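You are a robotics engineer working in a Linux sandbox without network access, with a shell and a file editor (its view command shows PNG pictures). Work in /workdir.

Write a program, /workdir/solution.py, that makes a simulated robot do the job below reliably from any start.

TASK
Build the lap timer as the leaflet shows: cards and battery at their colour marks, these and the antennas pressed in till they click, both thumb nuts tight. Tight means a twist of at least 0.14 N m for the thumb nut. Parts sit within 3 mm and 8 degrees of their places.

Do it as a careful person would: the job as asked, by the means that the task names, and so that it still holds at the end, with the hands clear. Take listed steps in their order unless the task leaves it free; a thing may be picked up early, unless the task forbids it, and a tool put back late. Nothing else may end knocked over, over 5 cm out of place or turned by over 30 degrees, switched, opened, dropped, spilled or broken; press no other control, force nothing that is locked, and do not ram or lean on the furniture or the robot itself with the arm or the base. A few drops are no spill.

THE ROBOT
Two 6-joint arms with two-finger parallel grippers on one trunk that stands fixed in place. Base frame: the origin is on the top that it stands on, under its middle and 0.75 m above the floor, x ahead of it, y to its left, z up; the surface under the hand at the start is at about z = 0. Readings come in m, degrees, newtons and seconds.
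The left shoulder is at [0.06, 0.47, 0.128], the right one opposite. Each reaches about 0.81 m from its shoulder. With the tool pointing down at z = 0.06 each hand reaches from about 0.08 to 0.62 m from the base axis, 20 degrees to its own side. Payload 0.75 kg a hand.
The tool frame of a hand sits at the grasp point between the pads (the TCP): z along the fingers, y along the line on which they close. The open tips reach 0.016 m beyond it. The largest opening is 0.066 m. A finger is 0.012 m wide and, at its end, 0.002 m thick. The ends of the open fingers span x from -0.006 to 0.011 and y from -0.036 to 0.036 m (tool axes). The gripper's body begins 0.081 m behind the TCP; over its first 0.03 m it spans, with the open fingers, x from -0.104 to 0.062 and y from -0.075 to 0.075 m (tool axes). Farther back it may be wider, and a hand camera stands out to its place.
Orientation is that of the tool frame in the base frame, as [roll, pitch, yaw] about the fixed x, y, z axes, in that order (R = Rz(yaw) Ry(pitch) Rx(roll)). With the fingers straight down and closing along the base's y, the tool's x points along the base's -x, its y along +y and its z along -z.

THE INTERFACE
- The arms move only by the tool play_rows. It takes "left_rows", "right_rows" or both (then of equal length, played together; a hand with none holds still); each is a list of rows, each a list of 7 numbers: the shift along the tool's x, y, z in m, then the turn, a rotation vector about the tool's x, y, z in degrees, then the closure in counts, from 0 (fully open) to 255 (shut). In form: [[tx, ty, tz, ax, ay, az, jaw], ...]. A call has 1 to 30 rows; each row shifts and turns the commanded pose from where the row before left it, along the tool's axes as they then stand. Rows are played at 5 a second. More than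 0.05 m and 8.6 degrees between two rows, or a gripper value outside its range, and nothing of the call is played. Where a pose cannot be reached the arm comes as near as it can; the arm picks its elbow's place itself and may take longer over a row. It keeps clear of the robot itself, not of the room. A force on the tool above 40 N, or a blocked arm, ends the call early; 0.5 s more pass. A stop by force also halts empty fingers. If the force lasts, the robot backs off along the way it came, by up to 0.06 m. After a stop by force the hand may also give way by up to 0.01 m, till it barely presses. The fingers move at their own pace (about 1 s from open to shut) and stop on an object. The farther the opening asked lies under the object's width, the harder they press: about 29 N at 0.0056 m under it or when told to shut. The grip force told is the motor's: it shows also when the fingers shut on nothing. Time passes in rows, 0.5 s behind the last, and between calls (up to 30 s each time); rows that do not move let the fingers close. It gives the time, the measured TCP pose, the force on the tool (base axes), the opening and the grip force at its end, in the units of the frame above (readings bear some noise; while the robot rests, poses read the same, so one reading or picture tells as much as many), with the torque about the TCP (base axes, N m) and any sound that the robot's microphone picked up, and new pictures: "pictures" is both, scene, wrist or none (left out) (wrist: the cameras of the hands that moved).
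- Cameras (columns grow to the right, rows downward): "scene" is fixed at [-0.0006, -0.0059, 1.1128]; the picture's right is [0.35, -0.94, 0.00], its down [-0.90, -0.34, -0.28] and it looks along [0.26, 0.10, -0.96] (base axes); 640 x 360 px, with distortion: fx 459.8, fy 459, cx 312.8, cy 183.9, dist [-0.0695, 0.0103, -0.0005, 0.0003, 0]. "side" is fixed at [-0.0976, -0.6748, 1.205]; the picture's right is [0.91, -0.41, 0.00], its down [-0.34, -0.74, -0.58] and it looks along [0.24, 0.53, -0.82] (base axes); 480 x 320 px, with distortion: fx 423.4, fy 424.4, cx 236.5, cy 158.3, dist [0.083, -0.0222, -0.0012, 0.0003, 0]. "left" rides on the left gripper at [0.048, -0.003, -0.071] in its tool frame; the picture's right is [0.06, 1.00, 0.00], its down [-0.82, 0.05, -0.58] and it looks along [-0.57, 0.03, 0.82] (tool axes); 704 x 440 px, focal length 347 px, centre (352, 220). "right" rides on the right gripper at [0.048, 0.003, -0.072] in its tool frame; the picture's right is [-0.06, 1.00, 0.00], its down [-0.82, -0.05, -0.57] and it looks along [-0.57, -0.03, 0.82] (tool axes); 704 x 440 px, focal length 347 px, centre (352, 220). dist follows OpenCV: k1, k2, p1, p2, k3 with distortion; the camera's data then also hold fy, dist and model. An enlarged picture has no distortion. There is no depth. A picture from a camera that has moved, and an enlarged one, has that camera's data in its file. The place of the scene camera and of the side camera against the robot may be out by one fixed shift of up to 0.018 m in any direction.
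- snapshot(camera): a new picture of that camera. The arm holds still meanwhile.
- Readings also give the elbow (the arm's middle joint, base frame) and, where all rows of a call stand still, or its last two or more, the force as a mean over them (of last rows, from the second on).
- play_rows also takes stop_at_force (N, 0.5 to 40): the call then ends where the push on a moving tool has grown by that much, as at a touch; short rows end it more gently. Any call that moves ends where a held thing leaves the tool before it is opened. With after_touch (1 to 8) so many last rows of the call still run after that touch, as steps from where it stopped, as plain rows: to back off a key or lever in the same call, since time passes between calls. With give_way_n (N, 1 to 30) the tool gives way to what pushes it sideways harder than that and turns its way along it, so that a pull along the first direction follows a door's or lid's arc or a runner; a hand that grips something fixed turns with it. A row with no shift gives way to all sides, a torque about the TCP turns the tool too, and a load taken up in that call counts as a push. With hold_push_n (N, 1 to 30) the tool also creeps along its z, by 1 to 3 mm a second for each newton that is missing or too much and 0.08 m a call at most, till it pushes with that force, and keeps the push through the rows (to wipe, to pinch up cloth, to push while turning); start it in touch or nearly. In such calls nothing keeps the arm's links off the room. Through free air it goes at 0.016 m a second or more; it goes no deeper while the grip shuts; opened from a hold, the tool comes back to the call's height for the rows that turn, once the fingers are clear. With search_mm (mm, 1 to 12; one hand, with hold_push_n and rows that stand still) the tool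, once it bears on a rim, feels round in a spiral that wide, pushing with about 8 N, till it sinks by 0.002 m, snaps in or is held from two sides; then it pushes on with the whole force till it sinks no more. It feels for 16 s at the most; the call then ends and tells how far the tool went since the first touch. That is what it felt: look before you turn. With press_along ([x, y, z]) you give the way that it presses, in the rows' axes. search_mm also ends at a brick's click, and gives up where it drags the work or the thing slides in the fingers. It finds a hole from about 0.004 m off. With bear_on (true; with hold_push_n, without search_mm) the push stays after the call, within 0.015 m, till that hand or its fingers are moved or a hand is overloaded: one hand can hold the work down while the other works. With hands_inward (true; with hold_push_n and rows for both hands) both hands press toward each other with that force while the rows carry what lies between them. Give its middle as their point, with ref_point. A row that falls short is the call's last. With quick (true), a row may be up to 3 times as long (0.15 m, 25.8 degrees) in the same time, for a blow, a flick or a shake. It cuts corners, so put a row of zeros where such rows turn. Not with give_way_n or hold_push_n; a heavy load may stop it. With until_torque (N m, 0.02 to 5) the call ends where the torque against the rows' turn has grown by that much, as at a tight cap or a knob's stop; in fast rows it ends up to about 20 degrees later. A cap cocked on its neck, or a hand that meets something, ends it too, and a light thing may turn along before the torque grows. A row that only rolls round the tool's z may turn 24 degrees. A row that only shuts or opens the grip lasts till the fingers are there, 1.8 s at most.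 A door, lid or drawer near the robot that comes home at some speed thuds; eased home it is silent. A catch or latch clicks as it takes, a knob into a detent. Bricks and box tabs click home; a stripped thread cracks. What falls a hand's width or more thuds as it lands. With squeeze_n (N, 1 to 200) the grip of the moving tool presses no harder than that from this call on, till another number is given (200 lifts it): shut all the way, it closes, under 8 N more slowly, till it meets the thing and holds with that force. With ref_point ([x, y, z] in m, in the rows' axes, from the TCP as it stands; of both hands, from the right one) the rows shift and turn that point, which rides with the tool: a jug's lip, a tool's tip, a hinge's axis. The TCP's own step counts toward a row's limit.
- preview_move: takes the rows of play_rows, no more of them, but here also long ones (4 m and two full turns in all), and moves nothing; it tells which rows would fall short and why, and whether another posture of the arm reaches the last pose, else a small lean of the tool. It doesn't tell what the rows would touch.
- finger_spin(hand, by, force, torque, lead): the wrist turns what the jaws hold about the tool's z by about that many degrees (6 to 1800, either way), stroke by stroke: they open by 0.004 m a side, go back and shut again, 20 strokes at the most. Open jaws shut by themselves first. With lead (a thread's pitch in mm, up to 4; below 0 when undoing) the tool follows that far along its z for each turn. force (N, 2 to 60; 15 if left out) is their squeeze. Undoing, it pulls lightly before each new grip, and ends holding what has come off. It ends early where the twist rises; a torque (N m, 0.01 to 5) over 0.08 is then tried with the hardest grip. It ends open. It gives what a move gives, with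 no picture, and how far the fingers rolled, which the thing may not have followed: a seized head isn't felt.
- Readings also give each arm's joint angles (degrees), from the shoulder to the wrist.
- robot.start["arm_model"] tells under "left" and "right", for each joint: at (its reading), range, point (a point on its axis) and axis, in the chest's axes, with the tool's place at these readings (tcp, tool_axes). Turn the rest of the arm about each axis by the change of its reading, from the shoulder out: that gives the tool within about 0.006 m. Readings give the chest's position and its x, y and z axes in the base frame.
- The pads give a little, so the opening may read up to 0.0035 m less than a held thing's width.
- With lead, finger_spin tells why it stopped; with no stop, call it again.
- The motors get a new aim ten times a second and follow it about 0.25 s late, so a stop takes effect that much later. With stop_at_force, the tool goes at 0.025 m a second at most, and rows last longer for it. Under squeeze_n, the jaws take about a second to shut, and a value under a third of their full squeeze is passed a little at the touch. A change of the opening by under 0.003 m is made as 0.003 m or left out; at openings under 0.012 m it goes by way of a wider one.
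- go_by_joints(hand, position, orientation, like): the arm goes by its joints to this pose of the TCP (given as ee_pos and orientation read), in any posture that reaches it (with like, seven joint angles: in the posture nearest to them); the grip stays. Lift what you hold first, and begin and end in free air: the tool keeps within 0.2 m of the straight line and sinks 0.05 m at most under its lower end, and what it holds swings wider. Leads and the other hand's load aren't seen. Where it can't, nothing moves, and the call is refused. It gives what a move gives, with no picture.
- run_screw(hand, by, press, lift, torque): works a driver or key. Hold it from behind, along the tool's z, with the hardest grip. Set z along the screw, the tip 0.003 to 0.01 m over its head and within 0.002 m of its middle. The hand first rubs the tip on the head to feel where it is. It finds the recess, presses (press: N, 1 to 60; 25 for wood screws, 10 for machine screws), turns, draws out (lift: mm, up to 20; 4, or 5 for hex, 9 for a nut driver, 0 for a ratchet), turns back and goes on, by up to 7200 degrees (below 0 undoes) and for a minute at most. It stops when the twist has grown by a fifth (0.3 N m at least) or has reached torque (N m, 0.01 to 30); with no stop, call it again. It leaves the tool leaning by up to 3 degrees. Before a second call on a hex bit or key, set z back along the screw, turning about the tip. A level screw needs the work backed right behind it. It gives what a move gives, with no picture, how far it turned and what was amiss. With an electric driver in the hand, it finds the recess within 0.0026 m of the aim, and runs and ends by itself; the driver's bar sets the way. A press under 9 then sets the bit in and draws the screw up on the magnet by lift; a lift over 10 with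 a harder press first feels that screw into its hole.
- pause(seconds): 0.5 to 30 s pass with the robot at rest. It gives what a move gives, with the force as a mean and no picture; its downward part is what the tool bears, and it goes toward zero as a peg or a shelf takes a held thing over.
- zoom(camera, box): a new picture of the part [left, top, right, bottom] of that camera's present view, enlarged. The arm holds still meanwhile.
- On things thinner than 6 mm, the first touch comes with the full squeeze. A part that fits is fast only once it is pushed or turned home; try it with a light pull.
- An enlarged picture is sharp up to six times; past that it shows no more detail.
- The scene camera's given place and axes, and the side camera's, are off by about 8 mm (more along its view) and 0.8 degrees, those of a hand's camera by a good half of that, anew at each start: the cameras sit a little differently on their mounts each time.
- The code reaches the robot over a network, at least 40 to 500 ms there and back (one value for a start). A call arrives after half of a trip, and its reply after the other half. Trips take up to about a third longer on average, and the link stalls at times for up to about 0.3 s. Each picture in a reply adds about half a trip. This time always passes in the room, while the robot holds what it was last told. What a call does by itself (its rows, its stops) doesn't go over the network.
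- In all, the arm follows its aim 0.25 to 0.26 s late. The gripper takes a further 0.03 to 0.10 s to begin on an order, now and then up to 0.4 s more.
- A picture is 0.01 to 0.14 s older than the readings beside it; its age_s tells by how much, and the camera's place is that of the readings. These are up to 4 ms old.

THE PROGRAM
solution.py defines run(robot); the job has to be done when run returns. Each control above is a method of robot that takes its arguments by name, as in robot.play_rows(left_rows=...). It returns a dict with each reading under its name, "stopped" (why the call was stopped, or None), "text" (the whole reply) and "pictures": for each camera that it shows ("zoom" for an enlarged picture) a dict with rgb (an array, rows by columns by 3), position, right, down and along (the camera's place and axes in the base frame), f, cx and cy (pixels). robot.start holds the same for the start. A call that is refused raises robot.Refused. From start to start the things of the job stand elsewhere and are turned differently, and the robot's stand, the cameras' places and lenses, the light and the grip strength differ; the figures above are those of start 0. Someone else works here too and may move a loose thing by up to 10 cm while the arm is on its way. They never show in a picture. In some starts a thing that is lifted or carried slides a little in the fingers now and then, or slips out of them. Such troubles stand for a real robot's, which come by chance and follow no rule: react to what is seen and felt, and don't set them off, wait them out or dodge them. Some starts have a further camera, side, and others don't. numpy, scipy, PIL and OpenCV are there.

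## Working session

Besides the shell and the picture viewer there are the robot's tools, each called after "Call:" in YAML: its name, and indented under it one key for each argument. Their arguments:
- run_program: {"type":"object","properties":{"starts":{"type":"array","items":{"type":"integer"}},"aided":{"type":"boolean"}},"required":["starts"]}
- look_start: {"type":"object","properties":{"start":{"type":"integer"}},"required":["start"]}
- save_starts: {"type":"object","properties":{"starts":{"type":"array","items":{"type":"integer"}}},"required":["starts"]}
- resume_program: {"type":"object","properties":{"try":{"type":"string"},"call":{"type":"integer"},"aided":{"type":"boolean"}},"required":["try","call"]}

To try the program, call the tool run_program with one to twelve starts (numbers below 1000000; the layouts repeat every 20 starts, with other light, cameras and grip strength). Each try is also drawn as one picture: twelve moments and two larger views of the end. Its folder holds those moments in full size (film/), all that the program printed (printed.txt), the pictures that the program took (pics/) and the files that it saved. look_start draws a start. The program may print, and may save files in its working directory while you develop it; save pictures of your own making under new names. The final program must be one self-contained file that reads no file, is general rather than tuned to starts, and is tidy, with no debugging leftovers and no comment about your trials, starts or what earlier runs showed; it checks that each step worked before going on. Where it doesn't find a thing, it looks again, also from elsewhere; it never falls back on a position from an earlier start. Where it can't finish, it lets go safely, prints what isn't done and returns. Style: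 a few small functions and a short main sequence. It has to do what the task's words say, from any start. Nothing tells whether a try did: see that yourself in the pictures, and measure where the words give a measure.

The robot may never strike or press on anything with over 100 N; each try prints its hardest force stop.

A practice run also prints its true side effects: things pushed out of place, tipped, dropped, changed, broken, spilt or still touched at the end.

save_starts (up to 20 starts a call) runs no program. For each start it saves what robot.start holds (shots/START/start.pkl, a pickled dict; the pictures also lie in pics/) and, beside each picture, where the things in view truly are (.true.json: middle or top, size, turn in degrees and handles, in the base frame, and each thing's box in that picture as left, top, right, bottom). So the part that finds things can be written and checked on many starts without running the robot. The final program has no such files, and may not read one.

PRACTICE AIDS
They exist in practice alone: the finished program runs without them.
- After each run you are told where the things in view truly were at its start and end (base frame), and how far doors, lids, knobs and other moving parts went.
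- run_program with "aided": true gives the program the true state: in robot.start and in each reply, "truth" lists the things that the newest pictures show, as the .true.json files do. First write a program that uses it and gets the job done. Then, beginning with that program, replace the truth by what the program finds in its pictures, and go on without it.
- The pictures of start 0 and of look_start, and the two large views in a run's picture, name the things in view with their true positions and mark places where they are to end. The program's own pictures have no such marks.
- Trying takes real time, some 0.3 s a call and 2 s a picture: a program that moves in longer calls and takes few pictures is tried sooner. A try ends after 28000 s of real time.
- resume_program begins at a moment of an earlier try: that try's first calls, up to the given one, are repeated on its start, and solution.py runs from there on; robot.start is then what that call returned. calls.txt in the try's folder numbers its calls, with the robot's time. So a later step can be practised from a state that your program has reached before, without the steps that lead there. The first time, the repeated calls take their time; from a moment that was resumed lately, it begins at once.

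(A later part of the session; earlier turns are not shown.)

Call:
run_program:
  starts: [300,304,307,310,311,312,313,315,316,319]

```text
start 300: the program ran to its end; ended at 1610 s after 1148 calls; force stops 0; side effects: none; picture: runs/037_start300/film.png
truly, at the start (base frame, m): timer base middle [0.346, 0.02, 0.031], turned -90.0 degrees; timer cover middle [0.461, 0.395, 0.02], turned 115.0 degrees; receiver card middle [0.265, 0.308, 0.025], turned -159.0 degrees; receiver card middle [0.238, 0.379, 0.025], turned -159.0 degrees; receiver card middle [0.279, 0.273, 0.026], turned -159.0 degrees; receiver card middle [0.251, 0.344, 0.025], turned -159.0 degrees; timer battery middle [0.203, 0.129, 0.011], turned -56.0 degrees; thumb nut middle [0.401, -0.19, 0.007], turned 154.0 degrees; antenna middle [0.342, -0.206, 0.043], turned 177.0 degrees; antenna middle [0.34, -0.253, 0.043], turned 177.0 degrees; antenna middle [0.337, -0.301, 0.043], turned 177.0 degrees; antenna middle [0.334, -0.349, 0.043], turned 177.0 degrees; antenna holder middle [0.338, -0.277, 0.007], turned -93.0 degrees; card holder middle [0.269, 0.306, 0.007], turned -69.0 degrees; leaflet middle [0.577, 0.006, 0.133], turned -86.0 degrees
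truly, at the end (base frame, m): timer base middle [0.343, 0.02, 0.031], turned -89.0 degrees; timer cover middle [0.325, 0.02, 0.036], turned 91.0 degrees; receiver card middle [0.323, 0.1, 0.03], turned -179.0 degrees; receiver card middle [0.324, 0.064, 0.029], turned -179.0 degrees; receiver card middle [0.324, 0.028, 0.03], turned -179.0 degrees; receiver card middle [0.324, -0.008, 0.029], turned -179.0 degrees; timer battery middle [0.325, -0.052, 0.029], turned -179.0 degrees; thumb nut middle [0.323, 0.132, 0.061], turned -46.0 degrees; thumb nut middle [0.326, -0.092, 0.062], turned -63.0 degrees; antenna middle [0.379, 0.102, 0.045], turned 151.0 degrees; antenna middle [0.38, 0.048, 0.045], turned 168.0 degrees; antenna middle [0.381, -0.006, 0.045], turned -28.0 degrees; antenna middle [0.381, -0.06, 0.045], turned -149.0 degrees; card holder middle [0.266, 0.305, 0.007], turned -68.0 degrees; cracked boom middle [0.268, 0.691, 0.024], turned -82.0 degrees; antenna holder middle [0.337, -0.278, 0.007], turned -93.0 degrees
cover: the cover is not to be seen
cover: the cover is not to be seen
cover: the cover is not to be seen
cover: the cover is not to be seen
cover: the cover is not to be seen

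start 304: the program ran to its end; ended at 1308 s after 961 calls; force stops 0; side effects: none; picture: runs/037_start304/film.png
truly, at the start (base frame, m): timer base middle [0.312, -0.144, 0.031], turned 177.0 degrees; timer cover middle [0.554, 0.164, 0.02], turned 16.0 degrees; receiver card middle [0.309, 0.168, 0.025], turned 176.0 degrees; receiver card middle [0.313, 0.244, 0.025], turned 176.0 degrees; receiver card middle [0.307, 0.13, 0.026], turned 177.0 degrees; receiver card middle [0.311, 0.206, 0.025], turned 177.0 degrees; timer battery middle [0.284, 0.028, 0.011], turned 126.0 degrees; thumb nut middle [0.272, -0.312, 0.007], turned -16.0 degrees; thumb nut middle [0.237, -0.366, 0.007], turned 162.0 degrees; antenna middle [0.418, -0.267, 0.043], turned 175.0 degrees; antenna middle [0.414, -0.314, 0.043], turned 175.0 degrees; antenna middle [0.409, -0.362, 0.043], turned 175.0 degrees; antenna middle [0.405, -0.41, 0.043], turned 175.0 degrees; card holder middle [0.312, 0.164, 0.007], turned -93.0 degrees; antenna holder middle [0.411, -0.338, 0.007], turned -95.0 degrees; leaflet middle [0.579, -0.159, 0.133], turned -93.0 degrees
truly, at the end (base frame, m): timer base middle [0.309, -0.154, 0.031], turned 176.0 degrees; timer cover middle [0.31, -0.135, 0.036], turned 176.0 degrees; timer battery middle [0.239, -0.129, 0.029], turned 86.0 degrees; thumb nut middle [0.422, -0.143, 0.061], turned -110.0 degrees; thumb nut middle [0.199, -0.126, 0.062], turned -88.0 degrees; antenna middle [0.387, -0.197, 0.045], turned -160.0 degrees; antenna middle [0.333, -0.193, 0.045], turned -148.0 degrees; antenna middle [0.279, -0.188, 0.045], turned -146.0 degrees; antenna middle [0.226, -0.184, 0.045], turned -147.0 degrees; cracked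 boom middle [0.268, 0.591, 0.024], turned -82.0 degrees; antenna holder middle [0.409, -0.339, 0.007], turned -96.0 degrees; boom middle [0.293, 0.801, 0.024], turned -120.0 degrees; card holder middle [0.31, 0.163, 0.007], turned -93.0 degrees

start 307: the program ran to its end; ended at 1367 s after 984 calls; force stops 0; side effects: none; picture: runs/037_start307/film.png
truly, at the start (base frame, m): timer base middle [0.237, -0.027, 0.031], turned -16.0 degrees; timer cover middle [0.507, 0.246, 0.02], turned 26.0 degrees; receiver card middle [0.283, 0.207, 0.025], turned -180.0 degrees; receiver card middle [0.282, 0.283, 0.025], turned -180.0 degrees; receiver card middle [0.283, 0.17, 0.026], turned -180.0 degrees; receiver card middle [0.282, 0.245, 0.025], turned -180.0 degrees; timer battery middle [0.212, 0.166, 0.011], turned -157.0 degrees; thumb nut middle [0.267, -0.293, 0.007], turned -26.0 degrees; thumb nut middle [0.13, -0.264, 0.007], turned 144.0 degrees; antenna middle [0.335, -0.284, 0.043], turned -178.0 degrees; antenna middle [0.337, -0.332, 0.043], turned -178.0 degrees; antenna middle [0.341, -0.428, 0.043], turned -178.0 degrees; leaflet middle [0.519, -0.123, 0.133], turned -95.0 degrees; antenna holder middle [0.338, -0.356, 0.007], turned -88.0 degrees; card holder middle [0.286, 0.204, 0.007], turned -90.0 degrees
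truly, at the end (base frame, m): timer base middle [0.236, -0.03, 0.031], turned -17.0 degrees; timer cover middle [0.231, -0.048, 0.036], turned -17.0 degrees; receiver card middle [0.154, -0.025, 0.029], turned -107.0 degrees; receiver card middle [0.189, -0.035, 0.031], turned -107.0 degrees; receiver card middle [0.223, -0.046, 0.031], turned -107.0 degrees; receiver card middle [0.257, -0.056, 0.029], turned 73.0 degrees; timer battery middle [0.299, -0.069, 0.029], turned -107.0 degrees; thumb nut middle [0.338, -0.081, 0.062], turned -47.0 degrees; thumb nut middle [0.123, -0.016, 0.061], turned 37.0 degrees; antenna middle [0.169, 0.029, 0.045], turned -82.0 degrees; antenna middle [0.221, 0.013, 0.045], turned 165.0 degrees; antenna middle [0.273, -0.002, 0.045], turned -121.0 degrees; antenna middle [0.324, -0.018, 0.045], turned -113.0 degrees; cracked boom middle [0.218, 0.591, 0.024], turned -82.0 degrees; antenna holder middle [0.336, -0.357, 0.007], turned -88.0 degrees; card holder middle [0.281, 0.205, 0.007], turned -89.0 degrees
thumb nut 1: the thumb nut 1 is not where it was

start 310: the program ran to its end; ended at 1691 s after 993 calls; force stops 0; side effects: none; picture: runs/037_start310/film.png
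truly, at the start (base frame, m): timer base middle [0.212, -0.084, 0.031], turned -161.0 degrees; timer cover middle [0.428, 0.235, 0.02], turned 141.0 degrees; receiver card middle [0.182, 0.162, 0.025], turned 179.0 degrees; receiver card middle [0.182, 0.238, 0.025], turned 179.0 degrees; receiver card middle [0.181, 0.125, 0.026], turned 180.0 degrees; receiver card middle [0.182, 0.201, 0.025], turned 180.0 degrees; timer battery middle [0.333, 0.047, 0.011], turned -24.0 degrees; thumb nut middle [0.228, -0.222, 0.007], turned -162.0 degrees; thumb nut middle [0.037, -0.318, 0.007], turned 114.0 degrees; antenna middle [0.243, -0.312, 0.043], turned -163.0 degrees; antenna middle [0.257, -0.357, 0.043], turned -163.0 degrees; antenna middle [0.272, -0.403, 0.043], turned -163.0 degrees; antenna middle [0.286, -0.449, 0.043], turned -163.0 degrees; card holder middle [0.185, 0.159, 0.007], turned -90.0 degrees; leaflet middle [0.487, -0.171, 0.133], turned -93.0 degrees; antenna holder middle [0.264, -0.38, 0.007], turned -73.0 degrees
truly, at the end (base frame, m): timer base middle [0.213, -0.09, 0.031], turned -162.0 degrees; timer cover middle [0.207, -0.073, 0.036], turned -162.0 degrees; receiver card middle [0.283, -0.047, 0.029], turned 108.0 degrees; receiver card middle [0.249, -0.058, 0.029], turned -72.0 degrees; receiver card middle [0.215, -0.069, 0.029], turned -73.0 degrees; receiver card middle [0.18, -0.08, 0.029], turned -72.0 degrees; timer battery middle [0.139, -0.094, 0.029], turned 108.0 degrees; thumb nut middle [0.314, -0.038, 0.061], turned 58.0 degrees; thumb nut middle [0.1, -0.106, 0.062], turned -116.0 degrees; antenna middle [0.301, -0.1, 0.045], turned -146.0 degrees; antenna middle [0.25, -0.117, 0.045], turned 159.0 degrees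; antenna middle [0.198, -0.133, 0.045], turned -111.0 degrees; antenna middle [0.147, -0.15, 0.045], turned -150.0 degrees; cracked boom middle [0.218, 0.591, 0.024], turned -82.0 degrees; antenna holder middle [0.263, -0.381, 0.007], turned -72.0 degrees; boom middle [0.243, 0.801, 0.024], turned -120.0 degrees
thumb nut 2: the hand did not get round the thumb nut 2

start 311: the program ran to its end; ended at 1505 s after 1024 calls; force stops 0; side effects: none; picture: runs/037_start311/film.png
truly, at the start (base frame, m): timer base middle [0.329, -0.044, 0.031], turned 7.0 degrees; timer cover middle [0.398, 0.247, 0.02], turned -109.0 degrees; receiver card middle [0.241, 0.22, 0.025], turned 167.0 degrees; receiver card middle [0.258, 0.294, 0.025], turned 166.0 degrees; receiver card middle [0.233, 0.184, 0.026], turned 167.0 degrees; receiver card middle [0.25, 0.257, 0.025], turned 167.0 degrees; timer battery middle [0.284, 0.071, 0.011], turned -47.0 degrees; thumb nut middle [0.305, -0.181, 0.007], turned 105.0 degrees; thumb nut middle [0.405, -0.394, 0.007], turned -43.0 degrees; antenna middle [0.424, -0.169, 0.043], turned 180.0 degrees; antenna middle [0.424, -0.217, 0.043], turned 180.0 degrees; antenna middle [0.424, -0.265, 0.043], turned 180.0 degrees; antenna middle [0.424, -0.313, 0.043], turned 180.0 degrees; card holder middle [0.243, 0.216, 0.007], turned -103.0 degrees; antenna holder middle [0.424, -0.241, 0.007], turned -90.0 degrees; leaflet middle [0.617, -0.027, 0.133], turned -93.0 degrees
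truly, at the end (base frame, m): timer base middle [0.328, -0.048, 0.031], turned 7.0 degrees; timer cover middle [0.331, -0.066, 0.036], turned -173.0 degrees; receiver card middle [0.251, -0.077, 0.029], turned -83.0 degrees; receiver card middle [0.287, -0.072, 0.029], turned 97.0 degrees; receiver card middle [0.322, -0.068, 0.029], turned 97.0 degrees; receiver card middle [0.358, -0.063, 0.029], turned 97.0 degrees; timer battery middle [0.402, -0.058, 0.029], turned -83.0 degrees; thumb nut middle [0.219, -0.081, 0.061], turned -18.0 degrees; thumb nut middle [0.442, -0.053, 0.062], turned 127.0 degrees; antenna middle [0.243, -0.021, 0.045], turned -170.0 degrees; antenna middle [0.297, -0.015, 0.045], turned -139.0 degrees; antenna middle [0.35, -0.008, 0.045], turned -69.0 degrees; antenna middle [0.404, -0.001, 0.045], turned 79.0 degrees; cracked boom middle [0.268, 0.591, 0.024], turned -82.0 degrees; card holder middle [0.241, 0.218, 0.007], turned -103.0 degrees; antenna holder middle [0.421, -0.243, 0.007], turned -90.0 degrees

start 312: the program ran to its end; ended at 1453 s after 971 calls; force stops 0; side effects: none; picture: runs/037_start312/film.png
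truly, at the start (base frame, m): timer base middle [0.206, -0.163, 0.031], turned -176.0 degrees; timer cover middle [0.327, 0.357, 0.02], turned -172.0 degrees; receiver card middle [0.268, 0.176, 0.026], turned 171.0 degrees; receiver card middle [0.28, 0.251, 0.025], turned 170.0 degrees; receiver card middle [0.262, 0.139, 0.026], turned 171.0 degrees; receiver card middle [0.274, 0.214, 0.025], turned 171.0 degrees; timer battery middle [0.144, 0.035, 0.011], turned 85.0 degrees; thumb nut middle [0.246, -0.328, 0.007], turned -136.0 degrees; thumb nut middle [0.158, -0.391, 0.007], turned 58.0 degrees; antenna middle [0.332, -0.268, 0.043], turned 180.0 degrees; antenna middle [0.332, -0.316, 0.043], turned 180.0 degrees; antenna middle [0.332, -0.364, 0.043], turned 180.0 degrees; antenna middle [0.332, -0.412, 0.043], turned 180.0 degrees; leaflet middle [0.51, -0.041, 0.133], turned -80.0 degrees; card holder middle [0.271, 0.172, 0.007], turned -99.0 degrees; antenna holder middle [0.332, -0.34, 0.007], turned -90.0 degrees
truly, at the end (base frame, m): timer base middle [0.206, -0.168, 0.031], turned -175.0 degrees; timer cover middle [0.204, -0.15, 0.036], turned 5.0 degrees; receiver card middle [0.284, -0.141, 0.029], turned 95.0 degrees; receiver card middle [0.248, -0.145, 0.029], turned 95.0 degrees; receiver card middle [0.212, -0.148, 0.029], turned -85.0 degrees; receiver card middle [0.177, -0.151, 0.029], turned 96.0 degrees; timer battery middle [0.133, -0.156, 0.03], turned 95.0 degrees; thumb nut middle [0.316, -0.139, 0.061], turned 109.0 degrees; thumb nut middle [0.093, -0.16, 0.062], turned 105.0 degrees; antenna middle [0.29, -0.197, 0.045], turned -171.0 degrees; antenna middle [0.237, -0.202, 0.045], turned 130.0 degrees; antenna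 middle [0.183, -0.207, 0.045], turned -132.0 degrees; antenna middle [0.129, -0.212, 0.045], turned -114.0 degrees; cracked boom middle [0.218, 0.591, 0.024], turned -82.0 degrees; antenna holder middle [0.33, -0.341, 0.007], turned -90.0 degrees; boom middle [0.243, 0.801, 0.024], turned -120.0 degrees
thumb nut 2: the hand did not get round the thumb nut 2

start 313: the program ran to its end; ended at 1286 s after 967 calls; force stops 0; side effects: none; picture: runs/037_start313/film.png
truly, at the start (base frame, m): timer base middle [0.201, 0.006, 0.031], turned 179.0 degrees; timer cover middle [0.452, 0.186, 0.02], turned 9.0 degrees; receiver card middle [0.206, 0.224, 0.025], turned 179.0 degrees; receiver card middle [0.206, 0.3, 0.025], turned 179.0 degrees; receiver card middle [0.205, 0.186, 0.026], turned 180.0 degrees; receiver card middle [0.206, 0.262, 0.025], turned 180.0 degrees; timer battery middle [0.266, 0.169, 0.011], turned -91.0 degrees; thumb nut middle [0.163, -0.284, 0.007], turned 98.0 degrees; thumb nut middle [0.054, -0.201, 0.007], turned -6.0 degrees; antenna middle [0.246, -0.132, 0.043], turned -177.0 degrees; antenna middle [0.248, -0.18, 0.043], turned -177.0 degrees; antenna middle [0.25, -0.228, 0.043], turned -177.0 degrees; antenna middle [0.252, -0.276, 0.043], turned -177.0 degrees; card holder middle [0.209, 0.22, 0.007], turned -90.0 degrees; leaflet middle [0.499, -0.135, 0.133], turned -94.0 degrees; antenna holder middle [0.249, -0.204, 0.007], turned -87.0 degrees
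truly, at the end (base frame, m): timer base middle [0.236, 0.032, 0.031], turned 179.0 degrees; timer cover middle [0.236, 0.051, 0.036], turned -1.0 degrees; receiver card middle [0.316, 0.05, 0.029], turned -91.0 degrees; receiver card middle [0.28, 0.051, 0.029], turned -91.0 degrees; receiver card middle [0.244, 0.051, 0.03], turned -91.0 degrees; receiver card middle [0.208, 0.052, 0.03], turned -91.0 degrees; timer battery middle [0.164, 0.052, 0.03], turned 89.0 degrees; thumb nut middle [0.124, 0.054, 0.062], turned -88.0 degrees; thumb nut middle [0.348, 0.049, 0.061], turned -96.0 degrees; antenna middle [0.316, -0.006, 0.045], turned -178.0 degrees; antenna middle [0.262, -0.005, 0.045], turned -178.0 degrees; antenna middle [0.208, -0.004, 0.045], turned 123.0 degrees; antenna middle [0.154, -0.003, 0.045], turned -129.0 degrees; cracked boom middle [0.168, 0.591, 0.024], turned -82.0 degrees; card holder middle [0.207, 0.22, 0.007], turned -90.0 degrees; antenna holder middle [0.248, -0.206, 0.007], turned -87.0 degrees
battery: the battery is not where it was
battery: the battery is not where it was

start 315: the program ran to its end; ended at 1131 s after 871 calls; force stops 0; side effects: none; picture: runs/037_start315/film.png
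truly, at the start (base frame, m): timer base middle [0.304, -0.068, 0.031], turned -10.0 degrees; timer cover middle [0.439, 0.27, 0.02], turned 83.0 degrees; receiver card middle [0.242, 0.27, 0.025], turned 163.0 degrees; receiver card middle [0.263, 0.343, 0.025], turned 163.0 degrees; receiver card middle [0.231, 0.234, 0.026], turned 164.0 degrees; receiver card middle [0.252, 0.307, 0.025], turned 164.0 degrees; timer battery middle [0.341, 0.075, 0.011], turned -150.0 degrees; thumb nut middle [0.219, -0.19, 0.007], turned -69.0 degrees; thumb nut middle [0.178, -0.309, 0.007], turned 84.0 degrees; antenna middle [0.423, -0.216, 0.043], turned 174.0 degrees; antenna middle [0.419, -0.263, 0.043], turned 174.0 degrees; antenna middle [0.414, -0.311, 0.043], turned 174.0 degrees; antenna middle [0.409, -0.359, 0.043], turned 174.0 degrees; antenna holder middle [0.416, -0.287, 0.007], turned -96.0 degrees; leaflet middle [0.614, -0.004, 0.133], turned -86.0 degrees; card holder middle [0.243, 0.266, 0.007], turned -106.0 degrees
truly, at the end (base frame, m): timer base middle [0.302, -0.073, 0.031], turned -10.0 degrees; timer cover middle [0.3, -0.091, 0.036], turned 170.0 degrees; receiver card middle [0.22, -0.077, 0.029], turned 80.0 degrees; receiver card middle [0.256, -0.084, 0.029], turned -100.0 degrees; receiver card middle [0.291, -0.09, 0.029], turned -100.0 degrees; timer battery middle [0.37, -0.105, 0.029], turned -100.0 degrees; thumb nut middle [0.189, -0.072, 0.061], turned -174.0 degrees; thumb nut middle [0.409, -0.112, 0.062], turned 156.0 degrees; antenna middle [0.229, -0.022, 0.045], turned -163.0 degrees; antenna middle [0.282, -0.032, 0.045], turned 138.0 degrees; antenna middle [0.336, -0.041, 0.045], turned -163.0 degrees; antenna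 middle [0.389, -0.051, 0.045], turned -163.0 degrees; cracked boom middle [0.268, 0.641, 0.024], turned -82.0 degrees; card holder middle [0.239, 0.267, 0.007], turned -106.0 degrees; antenna holder middle [0.415, -0.288, 0.007], turned -95.0 degrees
cover: there is no view of the base

start 316: the program ran to its end; ended at 1181 s after 886 calls; force stops 0; side effects: none; picture: runs/037_start316/film.png
truly, at the start (base frame, m): timer base middle [0.286, -0.036, 0.031], turned 155.0 degrees; timer cover middle [0.488, 0.277, 0.02], turned 89.0 degrees; receiver card middle [0.28, 0.189, 0.026], turned -152.0 degrees; receiver card middle [0.244, 0.255, 0.025], turned -152.0 degrees; receiver card middle [0.298, 0.156, 0.026], turned -152.0 degrees; receiver card middle [0.262, 0.222, 0.025], turned -152.0 degrees; timer battery middle [0.088, 0.091, 0.011], turned -35.0 degrees; thumb nut middle [0.201, -0.272, 0.007], turned -55.0 degrees; thumb nut middle [0.162, -0.335, 0.007], turned -12.0 degrees; antenna middle [0.355, -0.189, 0.043], turned 171.0 degrees; antenna middle [0.348, -0.236, 0.043], turned 171.0 degrees; antenna middle [0.34, -0.283, 0.043], turned 171.0 degrees; antenna middle [0.332, -0.331, 0.043], turned 171.0 degrees; card holder middle [0.285, 0.187, 0.007], turned -62.0 degrees; antenna holder middle [0.344, -0.26, 0.007], turned -99.0 degrees; leaflet middle [0.565, -0.146, 0.133], turned -91.0 degrees
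truly, at the end (base frame, m): timer base middle [0.285, -0.038, 0.031], turned 151.0 degrees; timer cover middle [0.293, -0.021, 0.036], turned 151.0 degrees; receiver card middle [0.364, -0.059, 0.029], turned 61.0 degrees; receiver card middle [0.333, -0.042, 0.029], turned -119.0 degrees; receiver card middle [0.301, -0.025, 0.029], turned 61.0 degrees; receiver card middle [0.27, -0.007, 0.029], turned 61.0 degrees; timer battery middle [0.231, 0.013, 0.029], turned 61.0 degrees; thumb nut middle [0.392, -0.075, 0.061], turned -173.0 degrees; thumb nut middle [0.196, 0.033, 0.062], turned -67.0 degrees; antenna middle [0.338, -0.109, 0.045], turned 175.0 degrees; antenna middle [0.291, -0.083, 0.045], turned 134.0 degrees; antenna middle [0.244, -0.057, 0.045], turned 174.0 degrees; antenna middle [0.196, -0.031, 0.045], turned 143.0 degrees; cracked boom middle [0.218, 0.591, 0.024], turned -82.0 degrees; antenna holder middle [0.343, -0.261, 0.007], turned -99.0 degrees; card holder middle [0.283, 0.188, 0.007], turned -62.0 degrees

start 319: the program ran to its end; ended at 1367 s after 993 calls; force stops 0; side effects: none; picture: runs/037_start319/film.png
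truly, at the start (base frame, m): timer base middle [0.321, -0.101, 0.031], turned -164.0 degrees; timer cover middle [0.523, 0.127, 0.02], turned -3.0 degrees; receiver card middle [0.265, 0.18, 0.026], turned 171.0 degrees; receiver card middle [0.277, 0.255, 0.025], turned 170.0 degrees; receiver card middle [0.259, 0.143, 0.026], turned 171.0 degrees; receiver card middle [0.271, 0.217, 0.025], turned 171.0 degrees; timer battery middle [0.152, -0.066, 0.011], turned 113.0 degrees; thumb nut middle [0.263, -0.282, 0.007], turned -57.0 degrees; thumb nut middle [0.168, -0.401, 0.007], turned -121.0 degrees; antenna middle [0.358, -0.253, 0.043], turned -162.0 degrees; antenna middle [0.372, -0.299, 0.043], turned -162.0 degrees; antenna middle [0.387, -0.344, 0.043], turned -162.0 degrees; antenna middle [0.402, -0.39, 0.043], turned -162.0 degrees; card holder middle [0.267, 0.176, 0.007], turned -99.0 degrees; antenna holder middle [0.38, -0.321, 0.007], turned -72.0 degrees; leaflet middle [0.609, -0.221, 0.133], turned -93.0 degrees
truly, at the end (base frame, m): timer base middle [0.321, -0.107, 0.031], turned -164.0 degrees; timer cover middle [0.316, -0.09, 0.036], turned -164.0 degrees; receiver card middle [0.393, -0.067, 0.03], turned 106.0 degrees; receiver card middle [0.358, -0.077, 0.029], turned -74.0 degrees; receiver card middle [0.324, -0.087, 0.029], turned 106.0 degrees; receiver card middle [0.289, -0.097, 0.029], turned -74.0 degrees; timer battery middle [0.247, -0.109, 0.029], turned 106.0 degrees; thumb nut middle [0.424, -0.058, 0.061], turned -171.0 degrees; thumb nut middle [0.208, -0.12, 0.062], turned -83.0 degrees; antenna middle [0.409, -0.12, 0.045], turned -84.0 degrees; antenna middle [0.357, -0.135, 0.045], turned -74.0 degrees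; antenna middle [0.305, -0.15, 0.045], turned -66.0 degrees; antenna middle [0.254, -0.165, 0.045], turned 157.0 degrees; cracked boom middle [0.268, 0.541, 0.024], turned -82.0 degrees; antenna holder middle [0.379, -0.322, 0.007], turned -72.0 degrees; boom middle [0.293, 0.751, 0.024], turned -120.0 degrees
thumb nut 1: the hand did not get round the thumb nut 1
thumb nut 2: the hand did not get round the thumb nut 2
```

```bash
cd /workdir
ls runs/037_start300/ ; head -c 600 runs/037_start300/calls.txt; echo; grep -n -i "zoom" runs/037_start300/calls.txt | awk -F: '{print $1}' | awk 'NR%9==1' | tr '\n' ' '; ls runs/037_start300/pics | wc -l;  grep -c snap runs/037_start307/calls.txt
```

```text
calls.txt
film
film.png
pics
printed.txt
solution.py
1 2.0 s go_by_joints
2 3.7 s go_by_joints
3 5.5 s go_by_joints
4 7.3 s go_by_joints
5 7.4 s zoom
6 7.4 s zoom
7 7.5 s zoom
8 7.6 s zoom
9 7.7 s zoom
10 7.7 s zoom
11 7.8 s zoom
12 7.9 s zoom
13 8.0 s zoom
14 21.2 s go_by_joints
15 22.7 s go_by_joints
16 23.4 s play_rows
17 29.7 s go_by_joints
18 31.1 s go_by_joints
19 33.2 s go_by_joints
20 34.8 s go_by_joints
21 35.6 s play_rows
22 39.4 s go_by_joints
23 41.1 s go_by_joints
24 43.0 s go_by_joints
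25 43.7 s play_rows
26 46.7 s go_by_joints
27 48.9 s go_by_joints
28 50.6 s go_by_joints
29 51.4 s play_rows
30 54.2 s go_by_joints
31 55.9 s go_by_
5 87 327 374 419 466 511 412
0
```

View /workdir/runs/037_start300/film.png

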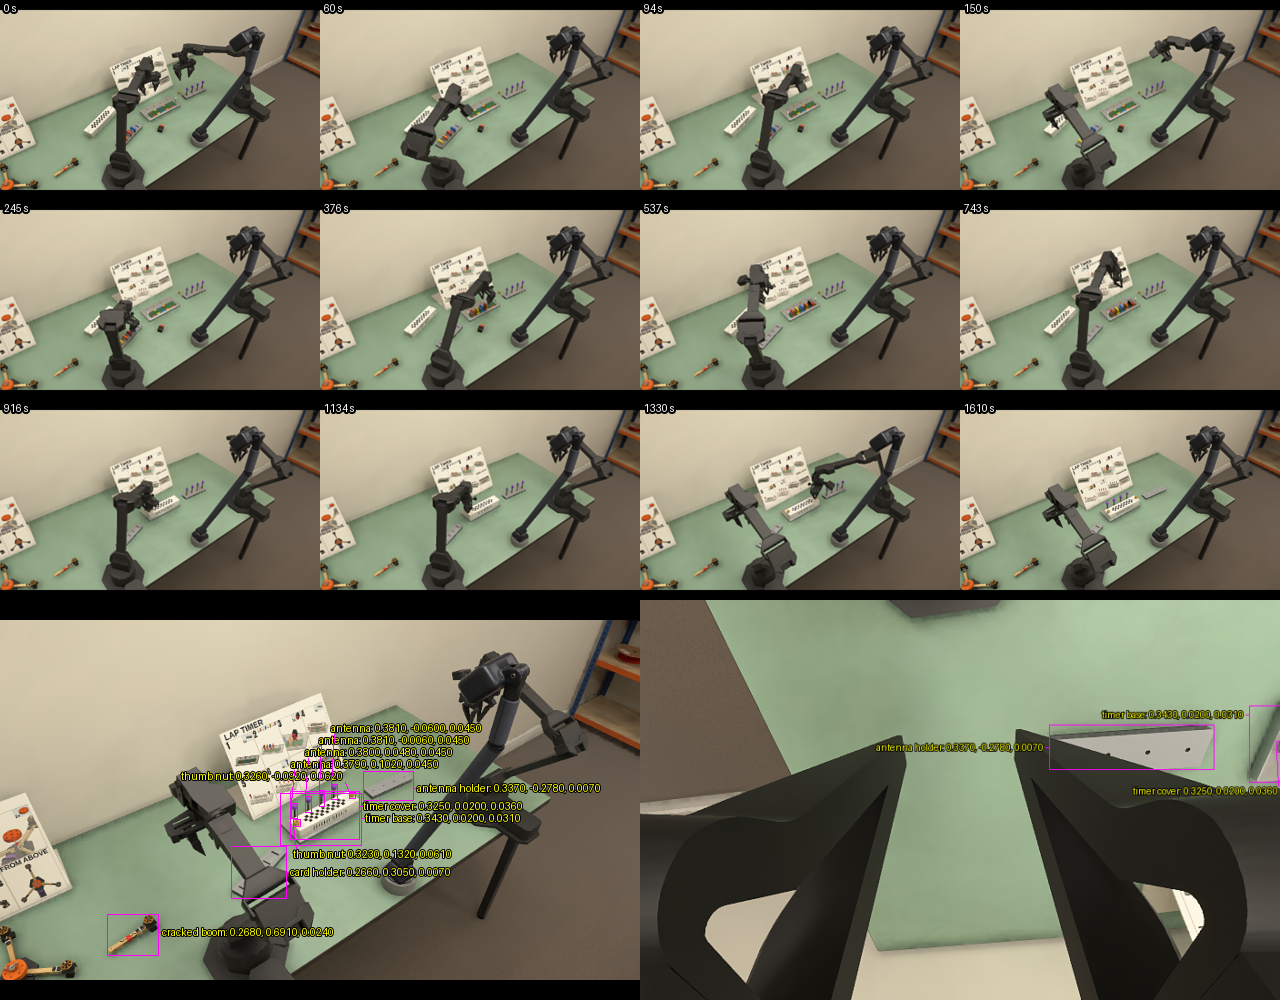

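```bash
cd /workdir && ls && cmp solution.py keep/solution_037.py && echo same && wc -l solution.py src/*.py
```

```text
__pycache__
build.py
core.py
dbg.py
dev.py
devrun.py
ed.py
keep
lg.py
offline.py
old
ov.py
pics
rd.py
rg.py
runs
shots
solution.py
src
start0
sv.py
t1.py
t10.py
t11.py
t12.py
t13.py
t13.sh
t14.py
t15.py
t16.py
t17.py
t18.py
t19.py
t2.py
t20.py
t21.py
t22.py
t23.py
t24.py
t3.py
t4.py
t5.py
t6.py
t7.py
t8.py
t9.py
te.py
tile.py
tn.py
tp.py
tq.py
ts.py
v
x29.py
x30.py
x33.py
x34.py
x35.py
x36.py
xcell.py
xlib.py
same
  1681 solution.py
   108 src/1_geometry.py
   118 src/2_shapes.py
   194 src/3_vision.py
   123 src/4_parts.py
   253 src/5_robot.py
   196 src/6_planning.py
   127 src/7_cell.py
   152 src/8_finding.py
   306 src/9_actions.py
    86 src/A_main.py
  3344 total
```

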